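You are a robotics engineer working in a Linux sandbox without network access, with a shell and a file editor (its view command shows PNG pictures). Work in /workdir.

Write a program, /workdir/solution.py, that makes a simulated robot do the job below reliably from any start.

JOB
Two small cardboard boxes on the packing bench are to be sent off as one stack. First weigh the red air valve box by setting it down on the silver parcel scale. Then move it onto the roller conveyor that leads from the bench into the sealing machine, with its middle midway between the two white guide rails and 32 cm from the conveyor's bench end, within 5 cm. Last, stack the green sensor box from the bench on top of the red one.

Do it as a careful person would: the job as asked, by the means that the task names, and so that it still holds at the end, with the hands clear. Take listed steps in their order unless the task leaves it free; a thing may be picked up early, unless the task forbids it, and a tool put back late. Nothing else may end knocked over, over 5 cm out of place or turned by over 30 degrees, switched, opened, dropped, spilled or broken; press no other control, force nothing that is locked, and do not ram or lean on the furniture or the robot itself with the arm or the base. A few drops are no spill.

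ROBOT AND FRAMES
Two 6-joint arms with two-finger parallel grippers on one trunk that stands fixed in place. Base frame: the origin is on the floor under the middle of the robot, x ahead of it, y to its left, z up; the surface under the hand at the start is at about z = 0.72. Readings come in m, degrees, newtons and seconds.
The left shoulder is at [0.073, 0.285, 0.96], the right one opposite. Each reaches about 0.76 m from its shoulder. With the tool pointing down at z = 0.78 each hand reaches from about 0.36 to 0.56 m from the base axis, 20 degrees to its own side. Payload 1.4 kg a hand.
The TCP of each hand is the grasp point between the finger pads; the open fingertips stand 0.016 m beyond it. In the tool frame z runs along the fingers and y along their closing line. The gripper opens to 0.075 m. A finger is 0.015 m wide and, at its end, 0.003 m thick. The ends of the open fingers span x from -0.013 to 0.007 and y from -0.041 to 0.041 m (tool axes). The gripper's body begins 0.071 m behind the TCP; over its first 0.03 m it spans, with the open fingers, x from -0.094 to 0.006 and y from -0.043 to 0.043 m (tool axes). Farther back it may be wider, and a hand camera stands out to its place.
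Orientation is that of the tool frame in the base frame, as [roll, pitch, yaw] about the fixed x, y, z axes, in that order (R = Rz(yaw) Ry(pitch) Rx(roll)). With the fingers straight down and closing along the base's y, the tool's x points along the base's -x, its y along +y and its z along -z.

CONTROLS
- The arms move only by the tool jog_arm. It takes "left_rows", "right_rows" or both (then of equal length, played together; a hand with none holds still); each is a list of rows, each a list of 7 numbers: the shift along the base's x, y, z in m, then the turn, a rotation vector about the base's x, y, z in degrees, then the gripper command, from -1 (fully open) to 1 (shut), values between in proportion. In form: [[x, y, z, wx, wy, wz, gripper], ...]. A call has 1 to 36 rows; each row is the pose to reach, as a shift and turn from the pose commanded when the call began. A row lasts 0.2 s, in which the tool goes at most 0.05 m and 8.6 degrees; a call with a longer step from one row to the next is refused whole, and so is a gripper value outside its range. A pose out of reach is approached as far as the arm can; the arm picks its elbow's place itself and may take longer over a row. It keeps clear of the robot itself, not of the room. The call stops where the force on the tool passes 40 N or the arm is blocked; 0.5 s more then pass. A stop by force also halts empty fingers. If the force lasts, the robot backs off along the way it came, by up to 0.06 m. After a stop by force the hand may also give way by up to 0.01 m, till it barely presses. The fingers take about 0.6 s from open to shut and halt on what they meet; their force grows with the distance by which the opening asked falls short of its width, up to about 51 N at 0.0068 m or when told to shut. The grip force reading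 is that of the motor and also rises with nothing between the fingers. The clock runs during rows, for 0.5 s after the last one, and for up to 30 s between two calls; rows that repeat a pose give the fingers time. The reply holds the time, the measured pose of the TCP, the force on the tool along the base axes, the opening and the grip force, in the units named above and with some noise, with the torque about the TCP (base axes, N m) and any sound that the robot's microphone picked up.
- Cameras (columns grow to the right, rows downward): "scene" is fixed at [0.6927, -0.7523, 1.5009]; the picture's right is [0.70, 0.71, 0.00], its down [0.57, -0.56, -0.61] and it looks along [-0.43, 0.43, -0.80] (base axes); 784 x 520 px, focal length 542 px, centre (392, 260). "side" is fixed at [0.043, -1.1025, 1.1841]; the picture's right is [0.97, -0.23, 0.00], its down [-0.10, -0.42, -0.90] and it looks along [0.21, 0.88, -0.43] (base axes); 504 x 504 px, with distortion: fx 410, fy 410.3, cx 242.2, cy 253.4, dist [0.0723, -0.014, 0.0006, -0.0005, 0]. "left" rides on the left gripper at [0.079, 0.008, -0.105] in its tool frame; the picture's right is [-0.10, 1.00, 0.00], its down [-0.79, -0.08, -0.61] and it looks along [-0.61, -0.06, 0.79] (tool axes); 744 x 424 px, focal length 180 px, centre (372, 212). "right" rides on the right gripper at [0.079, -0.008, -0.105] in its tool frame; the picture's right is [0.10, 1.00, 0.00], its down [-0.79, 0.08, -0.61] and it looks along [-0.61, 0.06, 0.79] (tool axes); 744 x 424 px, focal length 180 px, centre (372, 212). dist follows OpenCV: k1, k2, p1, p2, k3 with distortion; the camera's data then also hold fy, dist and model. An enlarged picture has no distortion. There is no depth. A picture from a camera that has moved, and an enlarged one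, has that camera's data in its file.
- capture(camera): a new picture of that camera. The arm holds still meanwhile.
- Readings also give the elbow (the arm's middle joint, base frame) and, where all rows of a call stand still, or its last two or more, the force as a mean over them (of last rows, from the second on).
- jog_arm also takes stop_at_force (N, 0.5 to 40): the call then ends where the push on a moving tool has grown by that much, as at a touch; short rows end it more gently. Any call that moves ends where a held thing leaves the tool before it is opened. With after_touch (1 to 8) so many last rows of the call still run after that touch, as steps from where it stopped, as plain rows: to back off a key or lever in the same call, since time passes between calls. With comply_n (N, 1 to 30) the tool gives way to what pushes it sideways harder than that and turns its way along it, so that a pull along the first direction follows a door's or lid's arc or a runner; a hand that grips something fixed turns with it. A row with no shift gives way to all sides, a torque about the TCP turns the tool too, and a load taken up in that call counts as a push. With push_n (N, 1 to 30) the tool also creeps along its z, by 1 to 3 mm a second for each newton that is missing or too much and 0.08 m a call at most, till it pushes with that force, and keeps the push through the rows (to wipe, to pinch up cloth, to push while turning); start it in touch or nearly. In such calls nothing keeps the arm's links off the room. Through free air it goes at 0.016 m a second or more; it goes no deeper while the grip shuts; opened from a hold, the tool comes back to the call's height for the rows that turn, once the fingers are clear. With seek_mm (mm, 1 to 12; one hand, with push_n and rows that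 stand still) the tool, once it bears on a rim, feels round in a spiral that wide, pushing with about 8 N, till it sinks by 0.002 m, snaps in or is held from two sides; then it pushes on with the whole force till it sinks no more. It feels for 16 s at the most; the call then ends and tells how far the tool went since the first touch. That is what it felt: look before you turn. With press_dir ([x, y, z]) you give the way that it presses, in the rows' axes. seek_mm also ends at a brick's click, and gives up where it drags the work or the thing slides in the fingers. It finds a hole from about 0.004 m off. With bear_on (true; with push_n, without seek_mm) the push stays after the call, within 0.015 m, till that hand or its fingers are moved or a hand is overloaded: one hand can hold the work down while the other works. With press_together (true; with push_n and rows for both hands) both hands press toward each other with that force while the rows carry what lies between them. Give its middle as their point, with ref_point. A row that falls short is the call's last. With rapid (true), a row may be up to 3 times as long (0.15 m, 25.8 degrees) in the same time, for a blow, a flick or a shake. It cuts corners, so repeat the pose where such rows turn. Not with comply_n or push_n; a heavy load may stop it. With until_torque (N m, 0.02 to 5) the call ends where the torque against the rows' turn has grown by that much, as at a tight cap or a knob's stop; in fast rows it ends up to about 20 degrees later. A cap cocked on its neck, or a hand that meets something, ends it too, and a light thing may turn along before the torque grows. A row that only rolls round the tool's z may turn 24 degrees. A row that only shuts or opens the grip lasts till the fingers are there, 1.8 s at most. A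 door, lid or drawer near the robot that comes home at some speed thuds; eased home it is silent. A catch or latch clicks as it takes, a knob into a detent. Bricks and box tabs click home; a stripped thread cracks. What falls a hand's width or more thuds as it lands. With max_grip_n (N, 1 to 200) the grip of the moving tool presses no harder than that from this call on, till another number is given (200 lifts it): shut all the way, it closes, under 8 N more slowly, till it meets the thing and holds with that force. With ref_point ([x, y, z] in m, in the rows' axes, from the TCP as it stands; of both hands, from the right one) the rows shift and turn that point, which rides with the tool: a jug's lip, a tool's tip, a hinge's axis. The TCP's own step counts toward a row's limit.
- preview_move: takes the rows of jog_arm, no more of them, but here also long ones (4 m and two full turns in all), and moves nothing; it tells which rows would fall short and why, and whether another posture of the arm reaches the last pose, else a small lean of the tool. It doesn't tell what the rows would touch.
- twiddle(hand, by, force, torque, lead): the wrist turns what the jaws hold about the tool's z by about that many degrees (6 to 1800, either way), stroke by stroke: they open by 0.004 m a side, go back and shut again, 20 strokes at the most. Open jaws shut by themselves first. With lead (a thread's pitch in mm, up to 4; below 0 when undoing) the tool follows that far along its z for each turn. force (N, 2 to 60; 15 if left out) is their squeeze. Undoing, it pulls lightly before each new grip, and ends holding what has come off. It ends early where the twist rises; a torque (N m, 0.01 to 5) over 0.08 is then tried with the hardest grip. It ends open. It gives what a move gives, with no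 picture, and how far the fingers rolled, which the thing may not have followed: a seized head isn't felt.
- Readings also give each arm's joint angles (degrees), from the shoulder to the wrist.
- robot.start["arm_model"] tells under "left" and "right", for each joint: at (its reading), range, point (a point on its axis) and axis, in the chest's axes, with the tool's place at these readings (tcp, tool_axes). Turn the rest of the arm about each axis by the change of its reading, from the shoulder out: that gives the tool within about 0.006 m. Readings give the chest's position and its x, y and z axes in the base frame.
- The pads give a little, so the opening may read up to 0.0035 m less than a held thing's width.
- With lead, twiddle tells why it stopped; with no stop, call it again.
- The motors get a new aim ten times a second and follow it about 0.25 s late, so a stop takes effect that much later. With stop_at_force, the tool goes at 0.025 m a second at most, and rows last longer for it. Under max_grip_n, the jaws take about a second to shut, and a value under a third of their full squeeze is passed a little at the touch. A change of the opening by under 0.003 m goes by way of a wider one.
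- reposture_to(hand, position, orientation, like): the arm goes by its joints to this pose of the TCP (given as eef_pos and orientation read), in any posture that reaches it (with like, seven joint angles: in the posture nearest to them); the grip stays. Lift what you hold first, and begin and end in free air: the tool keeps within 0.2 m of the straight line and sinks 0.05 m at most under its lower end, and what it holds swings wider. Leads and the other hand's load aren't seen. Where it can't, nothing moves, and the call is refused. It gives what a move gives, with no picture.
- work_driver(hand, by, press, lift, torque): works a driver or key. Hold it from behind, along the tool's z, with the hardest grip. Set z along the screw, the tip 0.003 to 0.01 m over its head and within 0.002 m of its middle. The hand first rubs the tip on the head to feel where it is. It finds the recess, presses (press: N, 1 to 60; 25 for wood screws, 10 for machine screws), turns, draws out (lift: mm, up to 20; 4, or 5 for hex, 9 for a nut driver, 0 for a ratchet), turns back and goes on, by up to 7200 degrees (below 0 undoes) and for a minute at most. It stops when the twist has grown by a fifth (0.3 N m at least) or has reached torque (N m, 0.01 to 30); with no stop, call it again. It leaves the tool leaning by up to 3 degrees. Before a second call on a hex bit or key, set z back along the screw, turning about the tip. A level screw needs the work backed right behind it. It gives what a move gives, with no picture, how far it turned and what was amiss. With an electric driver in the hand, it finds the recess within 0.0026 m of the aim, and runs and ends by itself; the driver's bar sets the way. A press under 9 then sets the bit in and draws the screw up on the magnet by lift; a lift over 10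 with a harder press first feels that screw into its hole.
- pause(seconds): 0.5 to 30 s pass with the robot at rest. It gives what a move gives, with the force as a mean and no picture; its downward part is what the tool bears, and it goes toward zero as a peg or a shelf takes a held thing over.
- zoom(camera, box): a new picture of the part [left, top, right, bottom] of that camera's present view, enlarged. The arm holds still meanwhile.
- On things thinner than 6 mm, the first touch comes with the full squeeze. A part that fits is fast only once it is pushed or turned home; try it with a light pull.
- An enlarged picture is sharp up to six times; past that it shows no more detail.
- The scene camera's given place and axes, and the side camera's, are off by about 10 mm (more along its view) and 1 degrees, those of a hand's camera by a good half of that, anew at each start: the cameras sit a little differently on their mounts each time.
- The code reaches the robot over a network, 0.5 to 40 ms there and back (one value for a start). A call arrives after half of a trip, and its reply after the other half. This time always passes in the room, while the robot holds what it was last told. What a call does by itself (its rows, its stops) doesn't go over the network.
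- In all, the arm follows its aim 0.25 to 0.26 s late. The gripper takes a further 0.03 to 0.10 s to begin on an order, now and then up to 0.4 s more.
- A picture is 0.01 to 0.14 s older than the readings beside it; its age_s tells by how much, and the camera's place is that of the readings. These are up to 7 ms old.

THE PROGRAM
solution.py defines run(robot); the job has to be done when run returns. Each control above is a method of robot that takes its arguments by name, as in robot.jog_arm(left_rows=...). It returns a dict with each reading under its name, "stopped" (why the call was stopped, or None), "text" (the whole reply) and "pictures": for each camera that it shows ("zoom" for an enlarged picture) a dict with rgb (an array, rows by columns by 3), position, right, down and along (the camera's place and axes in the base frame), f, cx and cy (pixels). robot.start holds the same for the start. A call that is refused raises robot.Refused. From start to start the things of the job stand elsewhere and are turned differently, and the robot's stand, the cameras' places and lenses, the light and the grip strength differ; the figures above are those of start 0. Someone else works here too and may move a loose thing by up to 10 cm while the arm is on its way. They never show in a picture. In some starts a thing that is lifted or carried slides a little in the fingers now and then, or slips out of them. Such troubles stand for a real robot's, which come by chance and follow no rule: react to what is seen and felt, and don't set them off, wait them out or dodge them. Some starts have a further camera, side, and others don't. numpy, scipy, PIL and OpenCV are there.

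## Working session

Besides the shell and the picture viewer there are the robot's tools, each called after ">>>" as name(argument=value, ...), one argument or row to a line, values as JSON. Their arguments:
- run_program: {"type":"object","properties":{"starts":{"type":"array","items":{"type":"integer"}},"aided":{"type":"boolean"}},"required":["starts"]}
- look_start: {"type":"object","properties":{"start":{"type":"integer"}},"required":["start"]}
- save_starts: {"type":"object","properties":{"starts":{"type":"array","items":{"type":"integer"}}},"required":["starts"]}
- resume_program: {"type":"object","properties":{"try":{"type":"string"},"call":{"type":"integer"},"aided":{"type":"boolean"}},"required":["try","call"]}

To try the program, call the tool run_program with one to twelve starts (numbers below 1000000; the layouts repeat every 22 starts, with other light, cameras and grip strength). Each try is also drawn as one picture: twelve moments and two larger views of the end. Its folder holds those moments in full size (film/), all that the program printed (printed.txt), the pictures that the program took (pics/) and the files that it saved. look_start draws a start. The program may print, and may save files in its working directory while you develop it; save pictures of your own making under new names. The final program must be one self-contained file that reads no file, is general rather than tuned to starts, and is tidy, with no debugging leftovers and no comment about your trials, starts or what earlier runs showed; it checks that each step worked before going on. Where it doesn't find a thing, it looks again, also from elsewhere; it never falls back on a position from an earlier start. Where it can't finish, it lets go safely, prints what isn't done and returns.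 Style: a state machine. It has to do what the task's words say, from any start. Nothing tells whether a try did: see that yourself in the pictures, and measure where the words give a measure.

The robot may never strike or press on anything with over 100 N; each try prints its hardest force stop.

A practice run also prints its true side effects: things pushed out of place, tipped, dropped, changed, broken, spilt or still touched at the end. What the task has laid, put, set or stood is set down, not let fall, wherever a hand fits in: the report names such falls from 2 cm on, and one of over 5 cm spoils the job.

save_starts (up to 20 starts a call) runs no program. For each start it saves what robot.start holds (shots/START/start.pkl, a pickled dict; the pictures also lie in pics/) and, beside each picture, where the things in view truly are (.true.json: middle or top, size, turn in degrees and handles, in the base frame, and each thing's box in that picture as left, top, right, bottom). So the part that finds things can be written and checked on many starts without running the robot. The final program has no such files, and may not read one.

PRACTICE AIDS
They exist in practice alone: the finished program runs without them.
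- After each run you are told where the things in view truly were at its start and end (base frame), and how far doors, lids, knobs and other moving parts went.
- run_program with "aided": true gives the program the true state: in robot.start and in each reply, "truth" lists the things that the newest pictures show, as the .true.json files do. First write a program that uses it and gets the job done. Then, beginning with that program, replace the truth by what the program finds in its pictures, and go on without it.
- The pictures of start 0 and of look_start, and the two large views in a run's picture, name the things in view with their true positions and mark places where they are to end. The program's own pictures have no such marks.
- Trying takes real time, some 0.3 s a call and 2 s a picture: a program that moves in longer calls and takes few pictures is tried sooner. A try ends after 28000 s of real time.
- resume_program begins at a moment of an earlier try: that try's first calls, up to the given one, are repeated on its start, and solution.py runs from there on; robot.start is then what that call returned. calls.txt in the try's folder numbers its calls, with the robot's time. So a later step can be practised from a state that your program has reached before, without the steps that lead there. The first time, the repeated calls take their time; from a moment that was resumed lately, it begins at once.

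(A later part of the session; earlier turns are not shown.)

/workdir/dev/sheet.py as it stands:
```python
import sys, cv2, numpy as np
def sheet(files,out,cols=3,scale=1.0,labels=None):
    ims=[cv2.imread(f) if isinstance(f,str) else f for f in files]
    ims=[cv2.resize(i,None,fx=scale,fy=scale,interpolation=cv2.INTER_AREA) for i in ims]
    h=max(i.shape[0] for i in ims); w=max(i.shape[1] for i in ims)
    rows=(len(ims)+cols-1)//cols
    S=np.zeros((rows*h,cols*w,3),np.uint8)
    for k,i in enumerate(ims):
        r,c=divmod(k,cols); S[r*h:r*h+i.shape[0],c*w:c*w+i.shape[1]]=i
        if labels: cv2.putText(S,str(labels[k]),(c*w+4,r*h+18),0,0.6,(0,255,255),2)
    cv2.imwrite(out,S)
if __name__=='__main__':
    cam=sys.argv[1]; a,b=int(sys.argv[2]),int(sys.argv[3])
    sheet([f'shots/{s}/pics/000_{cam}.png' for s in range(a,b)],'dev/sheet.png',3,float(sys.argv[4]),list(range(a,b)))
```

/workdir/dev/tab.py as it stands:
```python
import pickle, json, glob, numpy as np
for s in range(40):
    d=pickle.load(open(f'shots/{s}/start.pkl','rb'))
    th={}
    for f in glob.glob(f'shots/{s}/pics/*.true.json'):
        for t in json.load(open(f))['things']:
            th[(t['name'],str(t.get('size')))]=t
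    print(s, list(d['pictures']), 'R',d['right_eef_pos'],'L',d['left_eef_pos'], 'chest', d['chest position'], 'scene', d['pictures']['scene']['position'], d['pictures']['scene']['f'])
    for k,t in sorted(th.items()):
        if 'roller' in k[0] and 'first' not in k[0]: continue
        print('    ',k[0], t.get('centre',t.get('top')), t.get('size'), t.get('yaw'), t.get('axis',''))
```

View /workdir/dev/s1.png

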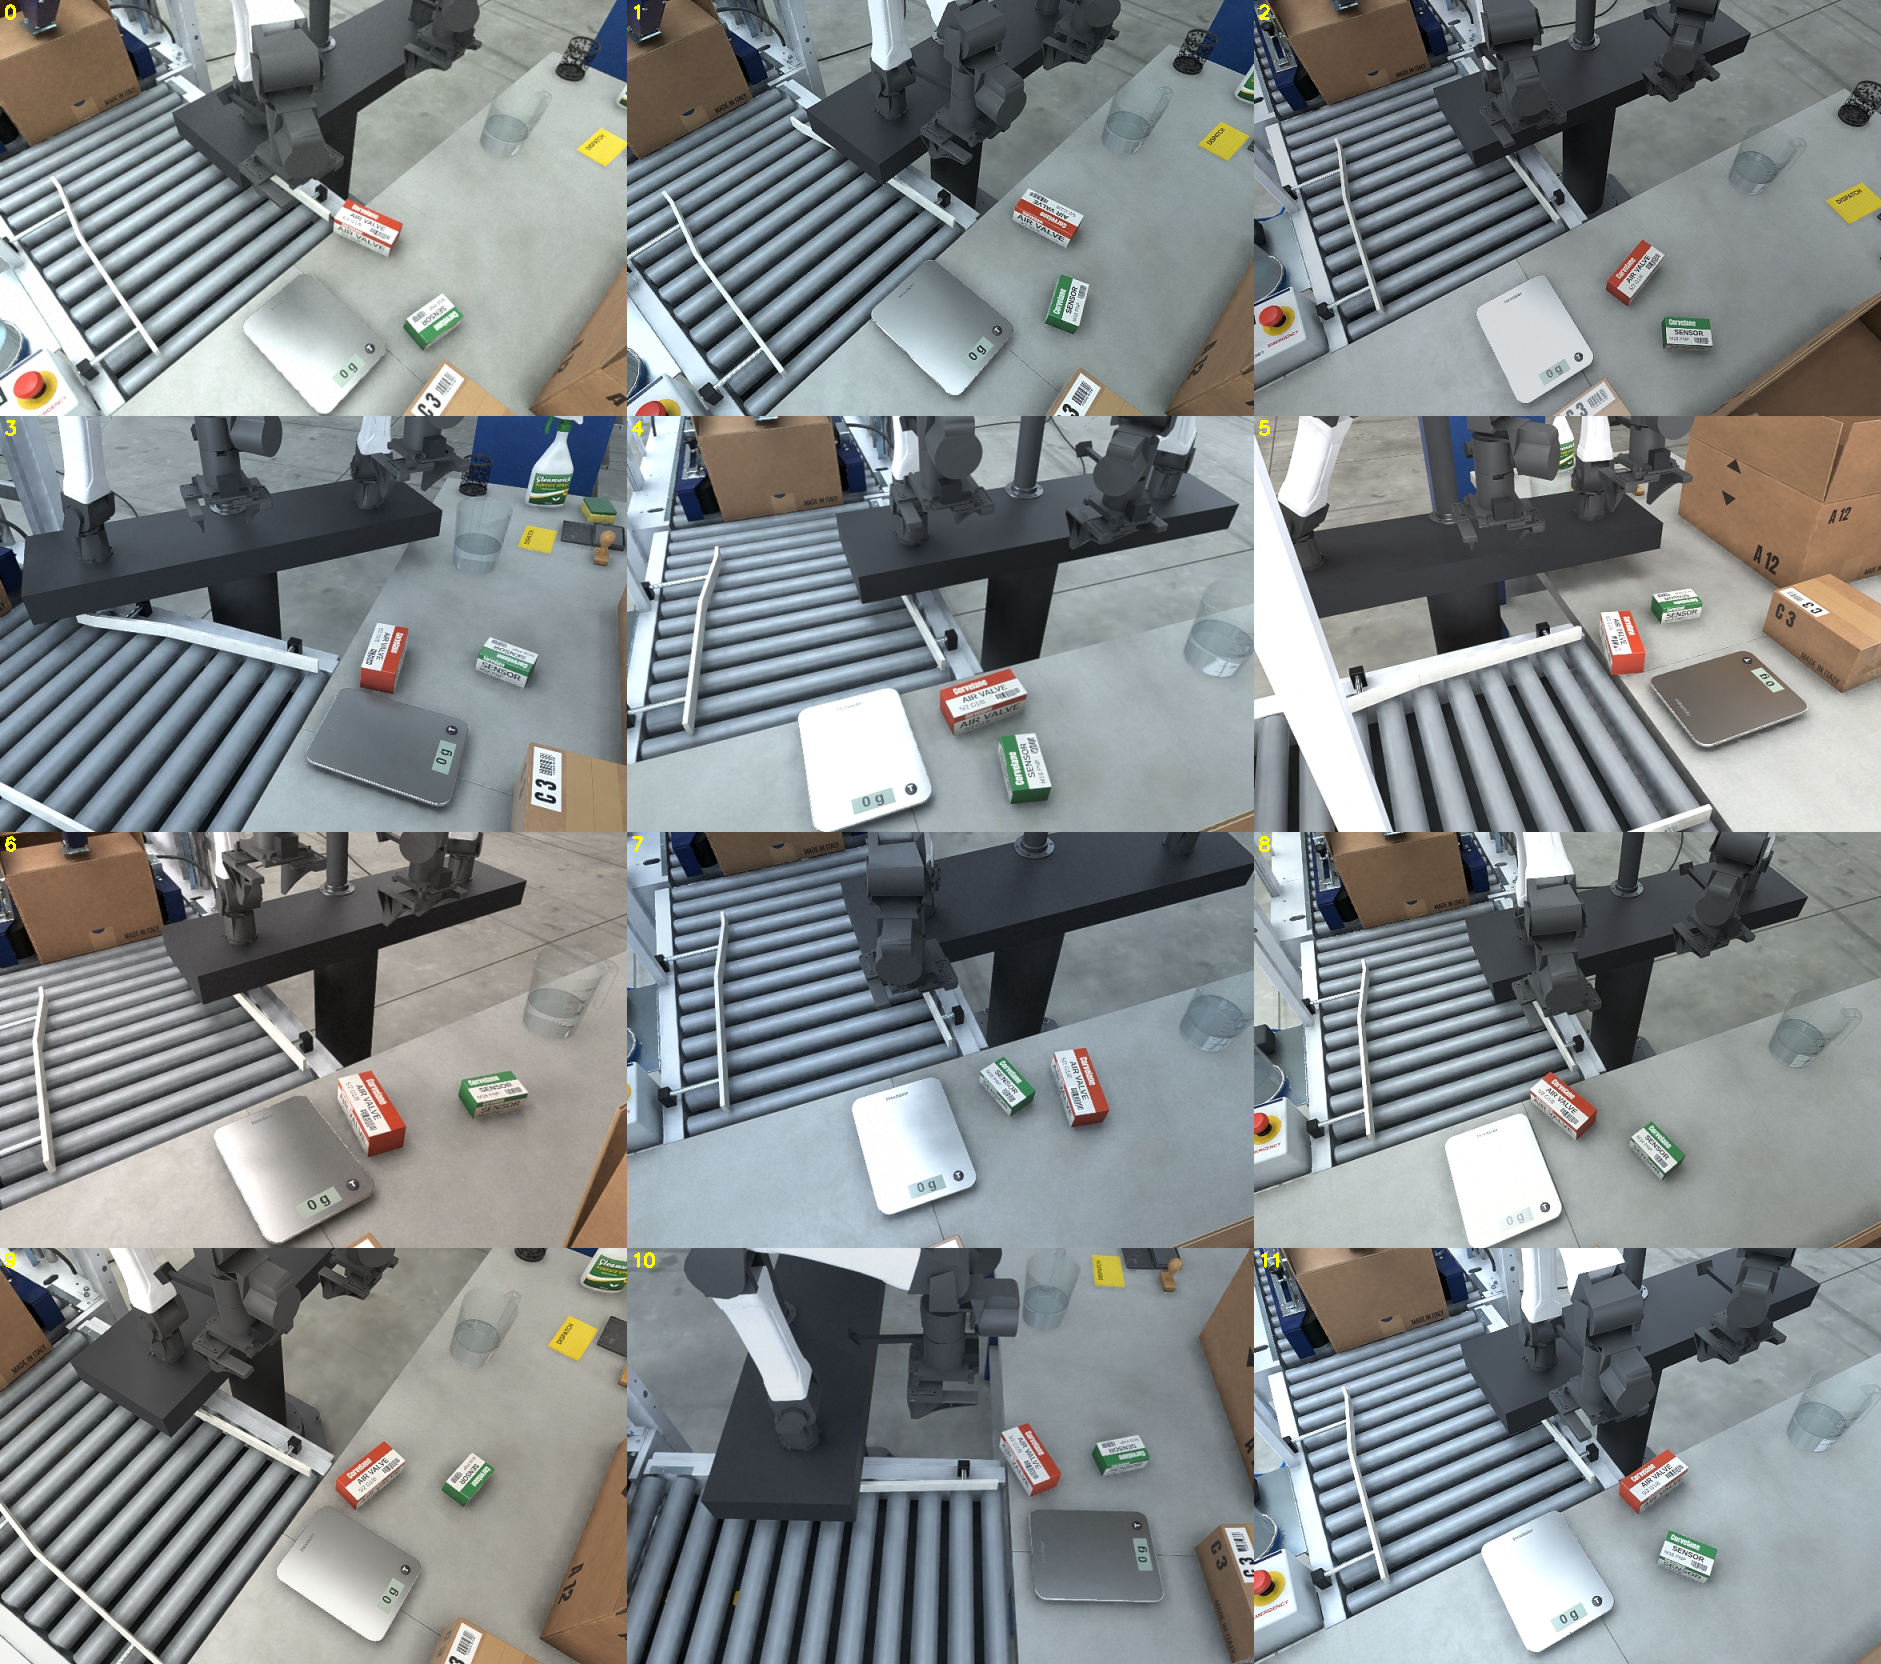

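View /workdir/dev/s2.png

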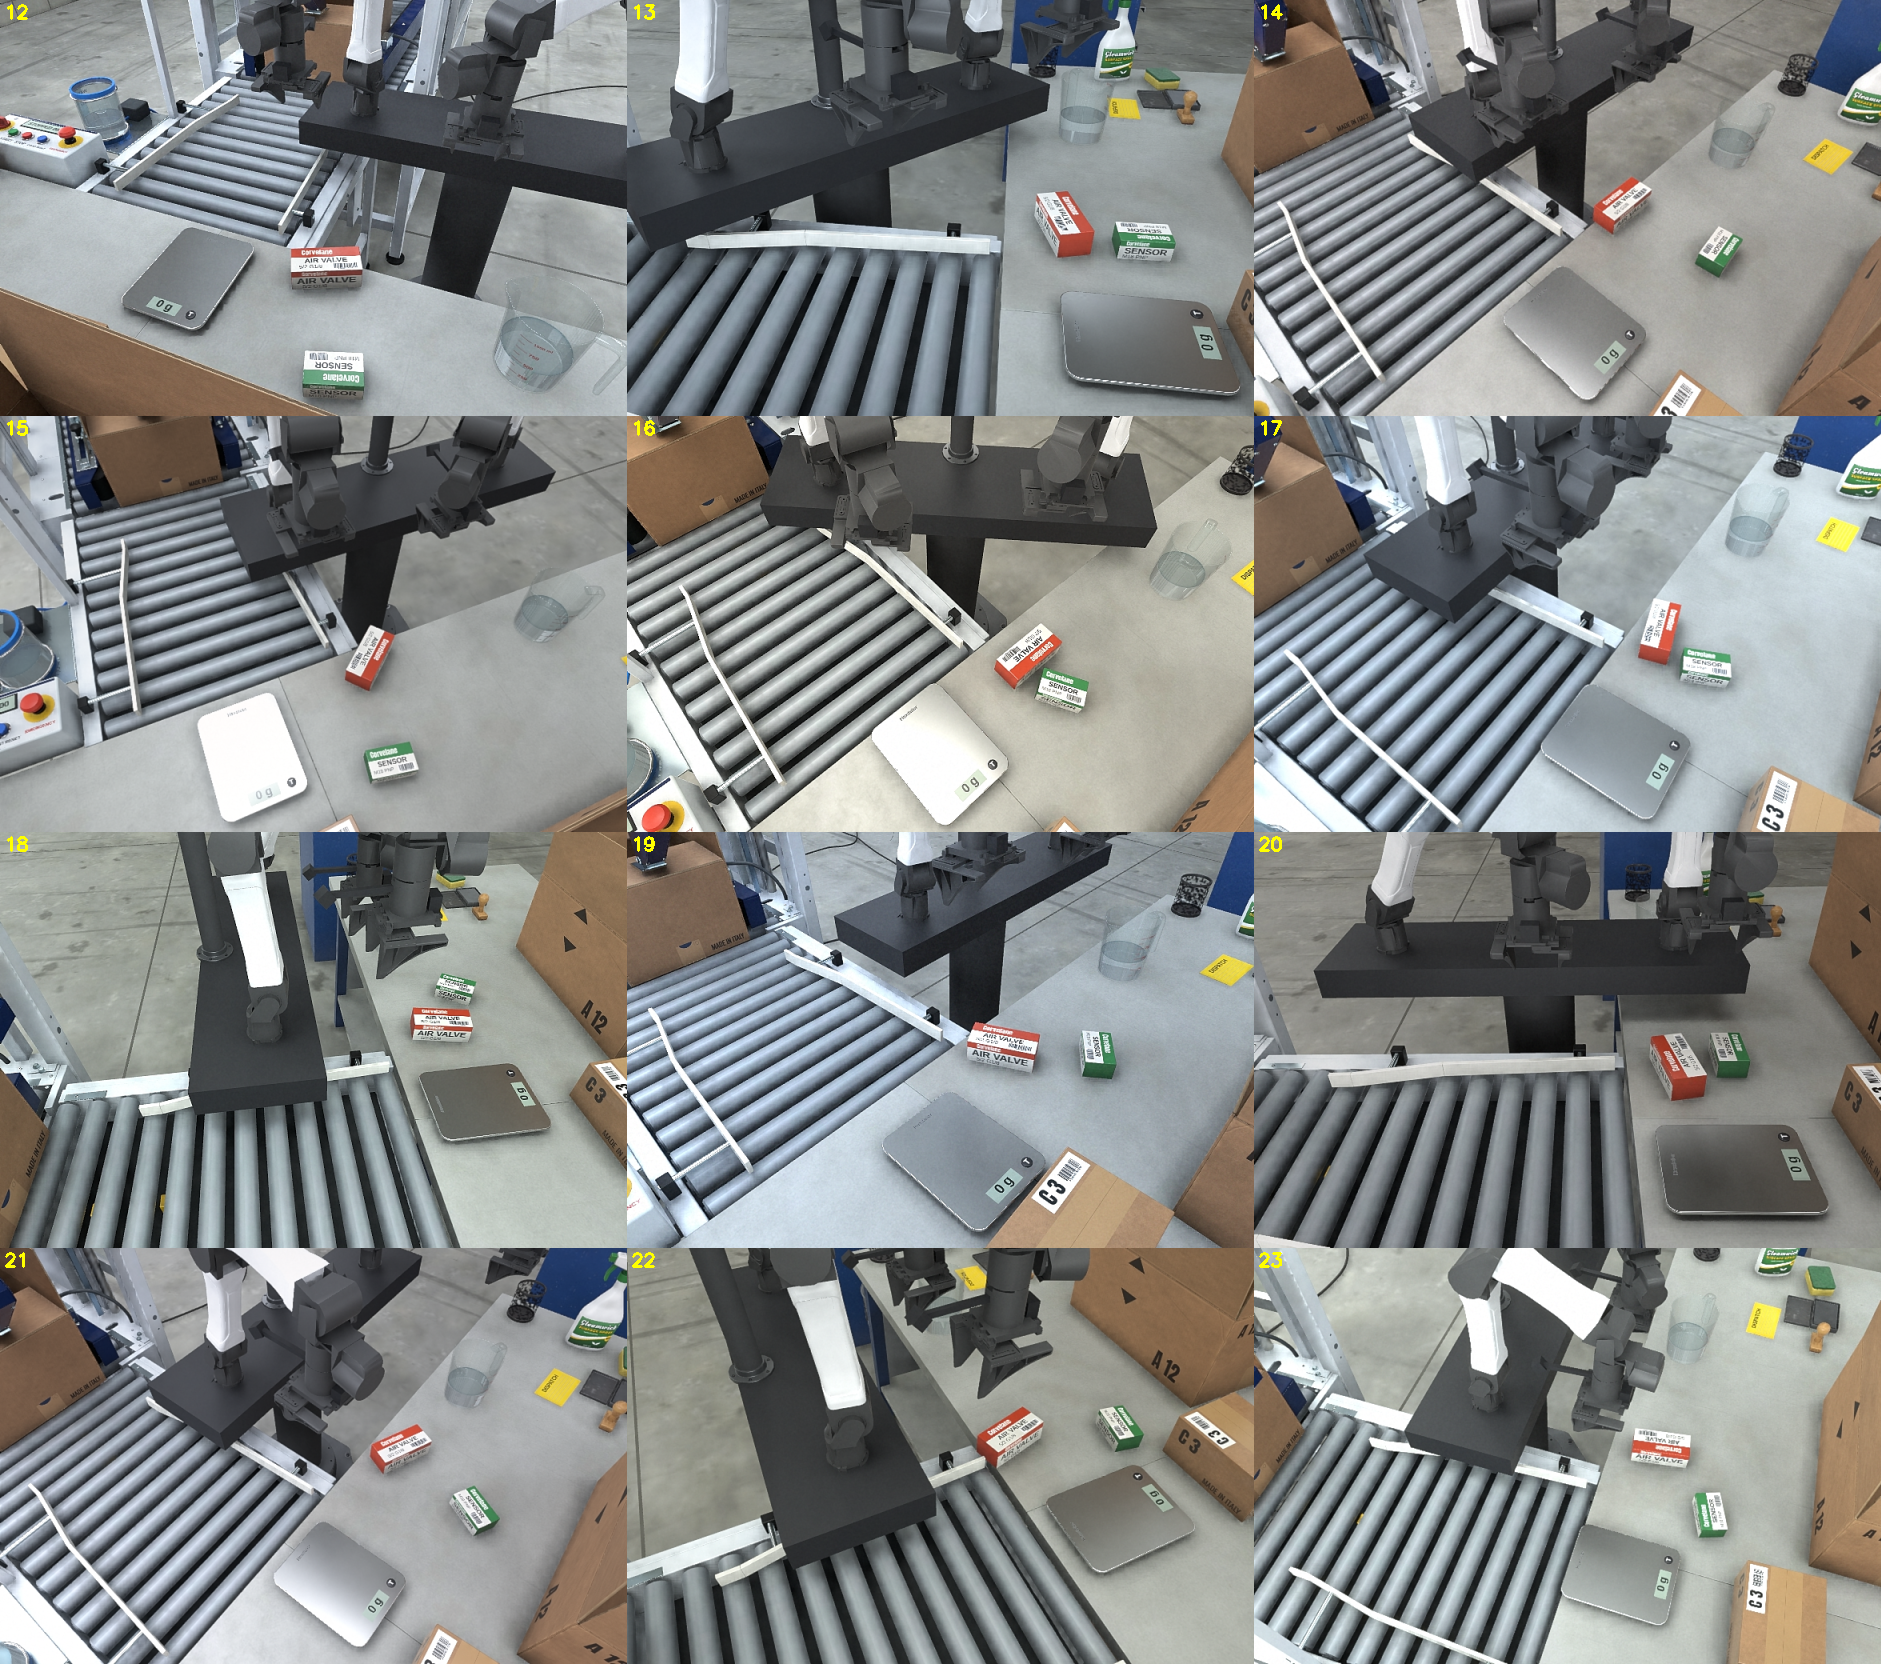

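```bash
cd /workdir; python3 dev/sheet.py right 0 12 0.85; cp dev/sheet.png dev/s1.png; python3 dev/sheet.py side 0 12 0.8; cp dev/sheet.png dev/s2.png; python3 dev/tab.py | grep -E '^[0-9]' | cut -c1-40 | awk '{print $1,$5}' | tr '\n' ' '
```

```text
0 'side'] 1 'side'] 2 'side'] 3 'side'] 4 'side'] 5 'side'] 6 'side'] 7 'side'] 8 'side'] 9 'side'] 10 'side'] 11 'side'] 12 'side'] 13 'side'] 14 'side'] 15 'side'] 16 'side'] 17 'side'] 18 'side'] 19 'side'] 20 'side'] 21 'side'] 22 'side'] 23 'side'] 24 'side'] 25 'side'] 26 'side'] 27 'side'] 28 'side'] 29 'side'] 30 'side'] 31 'side'] 32 'side'] 33 'side'] 34 'side'] 35 'side'] 36 'side'] 37 'side'] 38 'side'] 39 'side'] 
```

View /workdir/dev/s1.png

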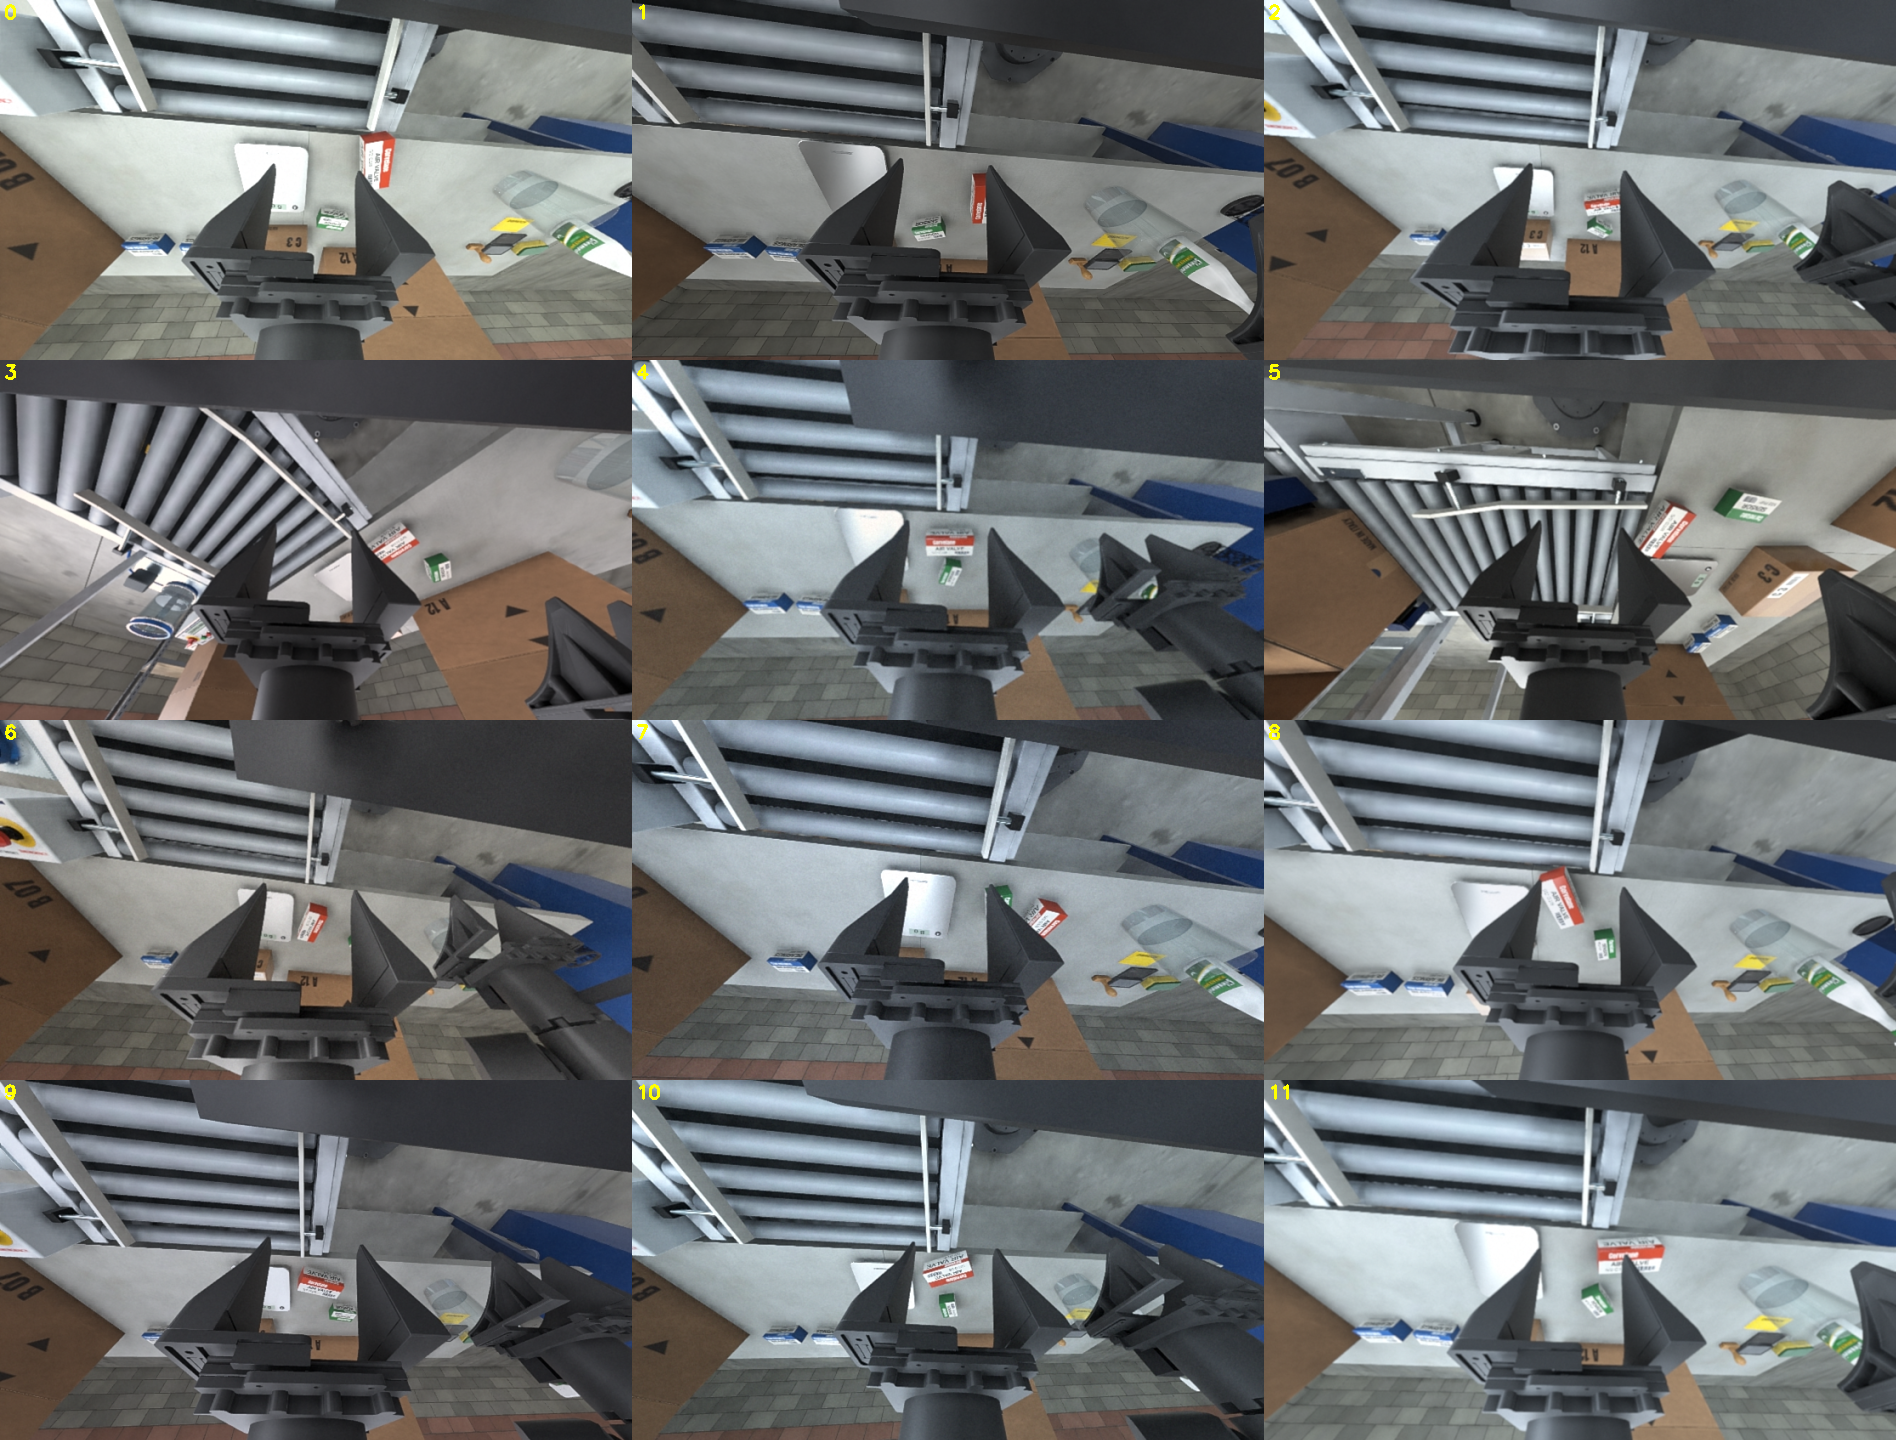

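View /workdir/dev/s2.png

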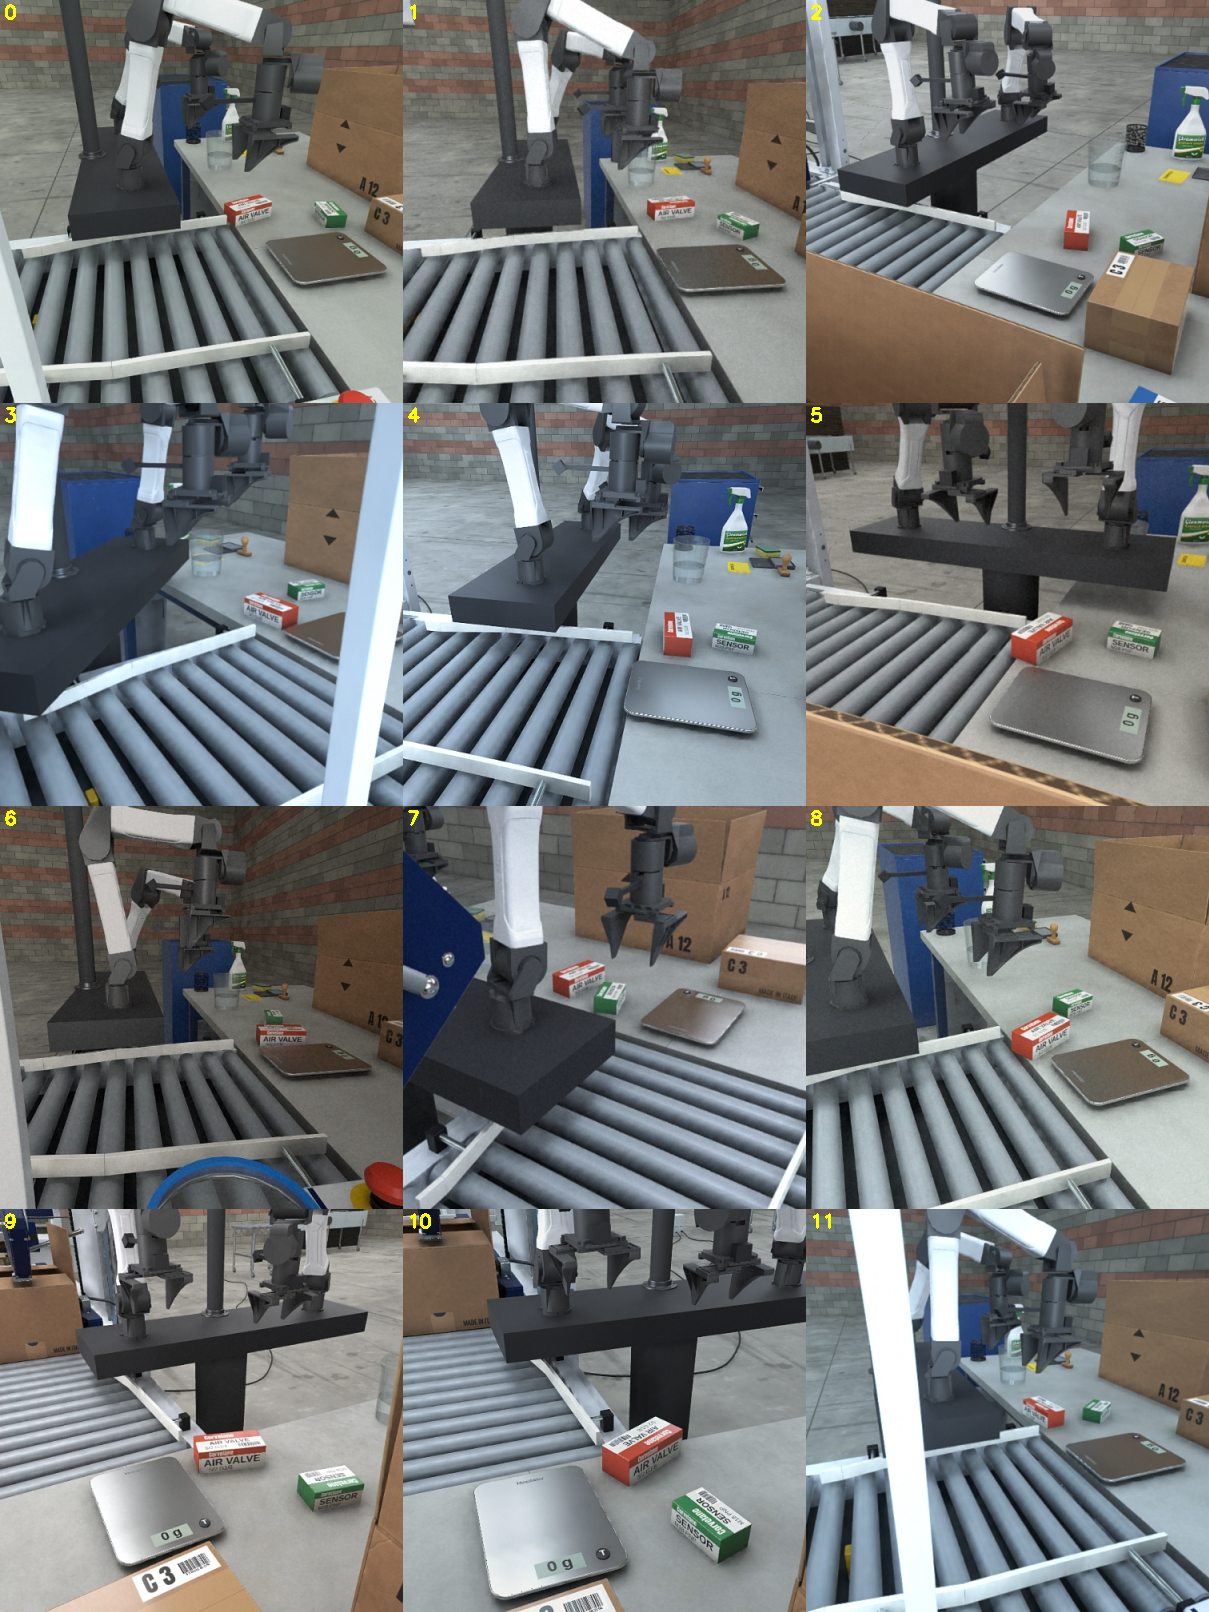

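```bash
cd /workdir; cat > dev/common.py <<'E'
import pickle, json, glob, numpy as np, cv2
from scipy.spatial.transform import Rotation as Rot
def load(s):
    return pickle.load(open(f'/workdir/shots/{s}/start.pkl','rb'))
_T={}
def truth(s):
    L=s%22
    if L in _T: return _T[L]
    th={}
    for k in range(L,1000,22):
        for f in glob.glob(f'/workdir/shots/{k}/pics/*.true.json'):
            for t in json.load(open(f))['things']:
                n=t['name']
                if n=='parts pack': n='red' if t['size'][0]>0.11 else 'green'
                th[n]=t
    _T[L]=th
    return th
E
python3 - <<'E'
import sys; sys.path.insert(0,'dev')
from common import *
np.set_printoptions(precision=4,suppress=True,linewidth=200)
for s in range(22):
    d=load(s)
    for h in ['right','left']:
        p=d['pictures'][h]; R=Rot.from_euler('xyz',d[h+'_orientation'],degrees=True).as_matrix()
        print(s,h,R.T@(p['position']-d[h+'_eef_pos']),R.T@p['along'],R.T@p['right'],p['f'],p['rgb'].shape,p['cx'],p['cy'],[k for k in p if k in('dist','fy')], d[h+'_orientation'])
for s in range(40):
    d=load(s); print(s,[(c,d['pictures'][c]['rgb'].shape,d['pictures'][c]['f'],'dist' in d['pictures'][c]) for c in ('scene','side')], d['pictures']['side']['position'])
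E
```

```text
0 right [ 0.0795 -0.008  -0.1054] [-0.6079  0.0579  0.7919] [0.0966 0.9953 0.0014] 179.8 (424, 744, 3) 372.0 212.0 [] [179.9, 0.5, 179.9]
0 left [ 0.0797  0.0074 -0.1049] [-0.6089 -0.061   0.7909] [-0.0978  0.9953  0.0015] 179.8 (424, 744, 3) 372.0 212.0 [] [-179.6, 0.0, 179.8]
1 right [ 0.0793 -0.0073 -0.105 ] [-0.6084  0.0583  0.7915] [0.0972 0.9953 0.0014] 179.8 (424, 744, 3) 372.0 212.0 [] [179.7, 0.2, -179.5]
1 left [ 0.079  0.008 -0.105] [-0.6088 -0.0621  0.791 ] [-0.0994  0.995   0.0016] 179.8 (424, 744, 3) 372.0 212.0 [] [-179.4, -0.2, 179.8]
2 right [ 0.0799 -0.0074 -0.1051] [-0.6089  0.0597  0.7911] [ 0.0974  0.9953 -0.0002] 179.8 (424, 744, 3) 372.0 212.0 [] [179.6, -0.4, -179.6]
2 left [ 0.0794  0.0084 -0.1054] [-0.6085 -0.0599  0.7912] [-0.0972  0.9952  0.0007] 179.8 (424, 744, 3) 372.0 212.0 [] [-179.5, 0.8, 179.9]
3 right [ 0.0797 -0.0084 -0.1055] [-0.6094  0.0603  0.7906] [ 0.096   0.9953 -0.0019] 179.8 (424, 744, 3) 372.0 212.0 [] [-179.8, 0.3, -179.8]
3 left [ 0.0799  0.0082 -0.1055] [-0.6096 -0.0591  0.7905] [-0.0988  0.9951 -0.0018] 179.8 (424, 744, 3) 372.0 212.0 [] [179.6, 0.2, -180.0]
4 right [ 0.079  -0.007  -0.1051] [-0.6093  0.06    0.7906] [ 0.0967  0.9954 -0.0011] 179.8 (424, 744, 3) 372.0 212.0 [] [179.8, 0.1, -179.2]
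4 left [ 0.0784  0.0079 -0.1053] [-0.6098 -0.0574  0.7906] [-0.096   0.9954 -0.0018] 179.8 (424, 744, 3) 372.0 212.0 [] [-179.9, 0.5, 179.7]
5 right [ 0.0791 -0.0082 -0.1054] [-0.6082  0.0601  0.7915] [ 0.0969  0.9953 -0.001 ] 179.8 (424, 744, 3) 372.0 212.0 [] [179.5, -0.1, -179.8]
5 left [ 0.0799  0.0073 -0.1051] [-0.6091 -0.0585  0.791 ] [-0.0967  0.9953 -0.0007] 179.8 (424, 744, 3) 372.0 212.0 [] [179.6, -0.1, 180.0]
6 right [ 0.0783 -0.0078 -0.1054] [-0.6084  0.0611  0.7913] [ 0.0986  0.9951 -0.0013] 179.8 (424, 744, 3) 372.0 212.0 [] [179.7, 0.1, -179.5]
6 left [ 0.079   0.0069 -0.1052] [-0.609  -0.0576  0.7911] [-0.0957  0.9954 -0.0012] 179.8 (424, 744, 3) 372.0 212.0 [] [-179.4, -0.1, 179.8]
7 right [ 0.0788 -0.0086 -0.1054] [-0.6099  0.0619  0.7901] [ 0.0986  0.9951 -0.0017] 179.8 (424, 744, 3) 372.0 212.0 [] [179.8, 0.3, -179.5]
7 left [ 0.0794  0.0071 -0.1054] [-0.6101 -0.0586  0.7903] [-0.0976  0.9952 -0.0016] 179.8 (424, 744, 3) 372.0 212.0 [] [179.7, -0.6, -179.8]
8 right [ 0.0795 -0.0072 -0.1056] [-0.6085  0.0593  0.7913] [0.0972 0.9953 0.    ] 179.8 (424, 744, 3) 372.0 212.0 [] [179.9, 0.9, -179.4]
8 left [ 0.079   0.0084 -0.1051] [-0.6091 -0.0598  0.7909] [-0.0978  0.9951 -0.0002] 179.8 (424, 744, 3) 372.0 212.0 [] [-179.9, 0.5, 179.8]
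9 right [ 0.0796 -0.007  -0.1051] [-0.6092  0.0592  0.7909] [ 0.0964  0.9954 -0.0002] 179.8 (424, 744, 3) 372.0 212.0 [] [179.7, 0.0, -179.4]
9 left [ 0.0793  0.0083 -0.1058] [-0.6083 -0.0601  0.7914] [-0.0978  0.9952  0.0005] 179.8 (424, 744, 3) 372.0 212.0 [] [-179.3, -0.2, 179.8]
10 right [ 0.0788 -0.0083 -0.1053] [-0.6088  0.0602  0.791 ] [ 0.098   0.9952 -0.0002] 179.8 (424, 744, 3) 372.0 212.0 [] [179.7, 0.0, -180.0]
10 left [ 0.0793  0.0071 -0.1051] [-0.6084 -0.0591  0.7914] [-0.0971  0.9953 -0.0003] 179.8 (424, 744, 3) 372.0 212.0 [] [-179.4, 0.0, 179.8]
11 right [ 0.0792 -0.0083 -0.105 ] [-0.6083  0.0576  0.7917] [0.0964 0.9954 0.0016] 179.8 (424, 744, 3) 372.0 212.0 [] [179.7, 0.4, -179.5]
11 left [ 0.0794  0.0076 -0.1055] [-0.6069 -0.0622  0.7922] [-0.1     0.995   0.0016] 179.8 (424, 744, 3) 372.0 212.0 [] [-179.8, 0.5, 179.8]
12 right [ 0.0784 -0.0079 -0.1054] [-0.6099  0.0593  0.7903] [ 0.096   0.9954 -0.0006] 179.8 (424, 744, 3) 372.0 212.0 [] [179.9, 0.3, -179.5]
12 left [ 0.0759  0.0069 -0.1017] [-0.6092 -0.0604  0.7906] [-0.0985  0.9951  0.0002] 179.8 (424, 744, 3) 372.0 212.0 [] [-179.5, -0.2, 179.8]
13 right [ 0.0793 -0.0068 -0.1053] [-0.6092  0.0579  0.7909] [0.095  0.9955 0.0002] 179.8 (424, 744, 3) 372.0 212.0 [] [180.0, 0.3, -179.7]
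13 left [ 0.0788  0.0082 -0.1053] [-0.6094 -0.0605  0.7906] [-0.1002  0.9949 -0.001 ] 179.8 (424, 744, 3) 372.0 212.0 [] [-179.6, 0.1, -179.9]
14 right [ 0.0784 -0.0068 -0.1055] [-0.6092  0.0599  0.7908] [ 0.0975  0.9952 -0.0002] 179.8 (424, 744, 3) 372.0 212.0 [] [179.7, 0.2, -179.5]
14 left [ 0.0786  0.0076 -0.1056] [-0.6094 -0.0602  0.7905] [-0.0979  0.9953  0.0004] 179.8 (424, 744, 3) 372.0 212.0 [] [-179.5, -0.2, 179.7]
15 right [ 0.0791 -0.0068 -0.1052] [-0.6085  0.0594  0.7913] [0.0977 0.9952 0.0005] 179.8 (424, 744, 3) 372.0 212.0 [] [179.6, 0.1, -179.5]
15 left [ 0.0788  0.0081 -0.105 ] [-0.6082 -0.0594  0.7916] [-0.0977  0.9953 -0.0003] 179.8 (424, 744, 3) 372.0 212.0 [] [-179.9, 0.5, 179.9]
16 right [ 0.0787 -0.0082 -0.1054] [-0.6108  0.0585  0.7896] [0.0978 0.9952 0.0019] 179.8 (424, 744, 3) 372.0 212.0 [] [-179.9, 0.5, -179.9]
16 left [ 0.0796  0.0072 -0.1053] [-0.6109 -0.0598  0.7895] [-0.0963  0.9954  0.0009] 179.8 (424, 744, 3) 372.0 212.0 [] [179.8, -0.8, 179.9]
17 right [ 0.0788 -0.007  -0.1053] [-0.6103  0.0577  0.7901] [0.0965 0.9954 0.0019] 179.8 (424, 744, 3) 372.0 212.0 [] [179.8, 0.4, -179.5]
17 left [ 0.0782  0.008  -0.1054] [-0.609  -0.0611  0.791 ] [-0.0971  0.9953  0.0021] 179.8 (424, 744, 3) 372.0 212.0 [] [-179.9, 0.5, 179.7]
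18 right [ 0.0797 -0.0085 -0.1048] [-0.6105  0.0599  0.7898] [0.0978 0.9952 0.    ] 179.8 (424, 744, 3) 372.0 212.0 [] [179.7, 0.0, -179.5]
18 left [ 0.0797  0.0076 -0.1052] [-0.6102 -0.06    0.79  ] [-0.0982  0.9951 -0.0004] 179.8 (424, 744, 3) 372.0 212.0 [] [-179.9, 0.3, 179.8]
19 right [ 0.0725 -0.0066 -0.098 ] [-0.6094  0.0599  0.7907] [ 0.0968  0.9953 -0.0007] 179.8 (424, 744, 3) 372.0 212.0 [] [179.7, -0.1, -179.5]
19 left [ 0.0784  0.0073 -0.1055] [-0.6095 -0.0589  0.7905] [-0.097   0.9953 -0.0005] 179.8 (424, 744, 3) 372.0 212.0 [] [-179.8, 0.4, 179.7]
20 right [ 0.0784 -0.0081 -0.1052] [-0.6081  0.0584  0.7916] [0.0967 0.9953 0.0007] 179.8 (424, 744, 3) 372.0 212.0 [] [179.8, 0.5, -179.7]
20 left [ 0.0794  0.0071 -0.1053] [-0.6094 -0.0605  0.7906] [-0.0973  0.9953  0.0011] 179.8 (424, 744, 3) 372.0 212.0 [] [-179.7, 0.1, 179.4]
21 right [ 0.0789 -0.0064 -0.1053] [-0.6089  0.0605  0.7909] [ 0.0963  0.9953 -0.0021] 179.8 (424, 744, 3) 372.0 212.0 [] [179.6, 0.3, -179.3]
21 left [ 0.0787  0.0083 -0.1052] [-0.6092 -0.0581  0.791 ] [-0.0976  0.9952 -0.002 ] 179.8 (424, 744, 3) 372.0 212.0 [] [179.5, -0.6, -179.9]
0 [('scene', (520, 784, 3), 541.8, False), ('side', (504, 504, 3), 410.0, True)] [ 0.043  -1.1025  1.1841]
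1 [('scene', (520, 784, 3), 544.0, False), ('side', (504, 504, 3), 410.5, True)] [ 0.1158 -1.1464  1.1036]
2 [('scene', (520, 784, 3), 535.1, False), ('side', (504, 504, 3), 602.9, True)] [ 0.952  -1.3022  1.3037]
3 [('scene', (520, 784, 3), 666.9, False), ('side', (504, 504, 3), 518.3, True)] [ 0.4738 -0.859   1.1348]
4 [('scene', (520, 784, 3), 601.7, False), ('side', (504, 504, 3), 456.5, True)] [ 0.3972 -1.0894  1.1598]
5 [('scene', (520, 784, 3), 642.3, False), ('side', (504, 504, 3), 533.0, True)] [1.1105 0.4447 1.1422]
6 [('scene', (520, 784, 3), 605.0, False), ('side', (504, 504, 3), 398.2, True)] [ 0.0891 -1.1142  1.0345]
7 [('scene', (520, 784, 3), 644.5, False), ('side', (504, 504, 3), 602.8, True)] [-0.4428 -0.7879  1.2347]
8 [('scene', (520, 784, 3), 540.5, False), ('side', (504, 504, 3), 532.8, True)] [ 0.0599 -1.1168  1.2099]
9 [('scene', (520, 784, 3), 593.2, False), ('side', (504, 504, 3), 496.8, True)] [ 1.0825 -0.5955  1.182 ]
10 [('scene', (520, 784, 3), 632.0, False), ('side', (504, 504, 3), 608.4, True)] [ 1.078  -0.5504  1.1981]
11 [('scene', (520, 784, 3), 553.5, False), ('side', (504, 504, 3), 421.5, True)] [-0.0744 -1.0637  1.1293]
12 [('scene', (520, 784, 3), 552.6, False), ('side', (504, 504, 3), 409.1, True)] [ 0.122  -1.1389  1.1365]
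13 [('scene', (520, 784, 3), 709.4, False), ('side', (504, 504, 3), 558.7, True)] [0.2891 0.8229 1.0815]
14 [('scene', (520, 784, 3), 525.0, False), ('side', (504, 504, 3), 410.7, True)] [ 0.0621 -1.0976  1.2241]
15 [('scene', (520, 784, 3), 530.4, False), ('side', (504, 504, 3), 511.8, True)] [ 0.0713 -1.1348  1.1749]
16 [('scene', (520, 784, 3), 548.4, False), ('side', (504, 504, 3), 687.0, True)] [ 1.3939 -0.4547  1.3068]
17 [('scene', (520, 784, 3), 547.9, False), ('side', (504, 504, 3), 528.0, True)] [0.6161 0.5027 1.027 ]
18 [('scene', (520, 784, 3), 544.2, False), ('side', (504, 504, 3), 423.8, True)] [ 0.8344 -0.8181  1.1341]
19 [('scene', (520, 784, 3), 584.8, False), ('side', (504, 504, 3), 687.0, True)] [0.8808 0.7451 1.0928]
20 [('scene', (520, 784, 3), 679.4, False), ('side', (504, 504, 3), 625.3, True)] [0.8011 0.8085 1.0989]
21 [('scene', (520, 784, 3), 536.4, False), ('side', (504, 504, 3), 614.3, True)] [ 1.0996 -1.1557  1.2627]
22 [('scene', (520, 784, 3), 613.7, False), ('side', (504, 504, 3), 687.0, True)] [-0.5144 -1.697   1.2319]
23 [('scene', (520, 784, 3), 714.3, False), ('side', (504, 504, 3), 687.0, True)] [ 1.2995 -0.8207  1.218 ]
24 [('scene', (520, 784, 3), 622.7, False), ('side', (504, 504, 3), 582.9, True)] [-0.0817 -1.4179  1.3177]
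25 [('scene', (520, 784, 3), 595.9, False), ('side', (504, 504, 3), 593.7, True)] [ 1.3224 -0.6315  1.3724]
26 [('scene', (520, 784, 3), 544.1, False), ('side', (504, 504, 3), 645.4, True)] [ 0.1773 -1.4219  1.3122]
27 [('scene', (520, 784, 3), 585.9, False), ('side', (504, 504, 3), 444.4, True)] [ 1.0866 -0.314   1.0886]
28 [('scene', (520, 784, 3), 530.8, False), ('side', (504, 504, 3), 443.5, True)] [ 0.9336 -0.7847  1.0733]
29 [('scene', (520, 784, 3), 714.3, False), ('side', (504, 504, 3), 472.6, True)] [ 0.7478 -0.9142  1.0664]
30 [('scene', (520, 784, 3), 578.4, False), ('side', (504, 504, 3), 687.0, True)] [ 1.3512 -0.7063  1.3708]
31 [('scene', (520, 784, 3), 638.4, False), ('side', (504, 504, 3), 417.5, True)] [-0.0389 -1.0573  1.0991]
32 [('scene', (520, 784, 3), 574.7, False), ('side', (504, 504, 3), 501.6, True)] [0.8945 0.258  1.2042]
33 [('scene', (520, 784, 3), 600.7, False), ('side', (504, 504, 3), 534.5, True)] [-0.3784 -0.802   1.2251]
34 [('scene', (520, 784, 3), 529.5, False), ('side', (504, 504, 3), 428.9, True)] [ 0.9183 -0.9424  1.0601]
35 [('scene', (520, 784, 3), 549.7, False), ('side', (504, 504, 3), 617.7, True)] [ 1.2305 -0.7328  1.3805]
36 [('scene', (520, 784, 3), 550.5, False), ('side', (504, 504, 3), 426.3, True)] [ 0.4964 -1.0914  1.2361]
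37 [('scene', (520, 784, 3), 592.3, False), ('side', (504, 504, 3), 641.4, True)] [ 1.0753 -0.6249  1.1659]
38 [('scene', (520, 784, 3), 578.4, False), ('side', (504, 504, 3), 687.0, True)] [ 1.6238 -0.7796  1.5161]
39 [('scene', (520, 784, 3), 563.4, False), ('side', (504, 504, 3), 550.8, True)] [0.6868 0.4203 1.1325]
```

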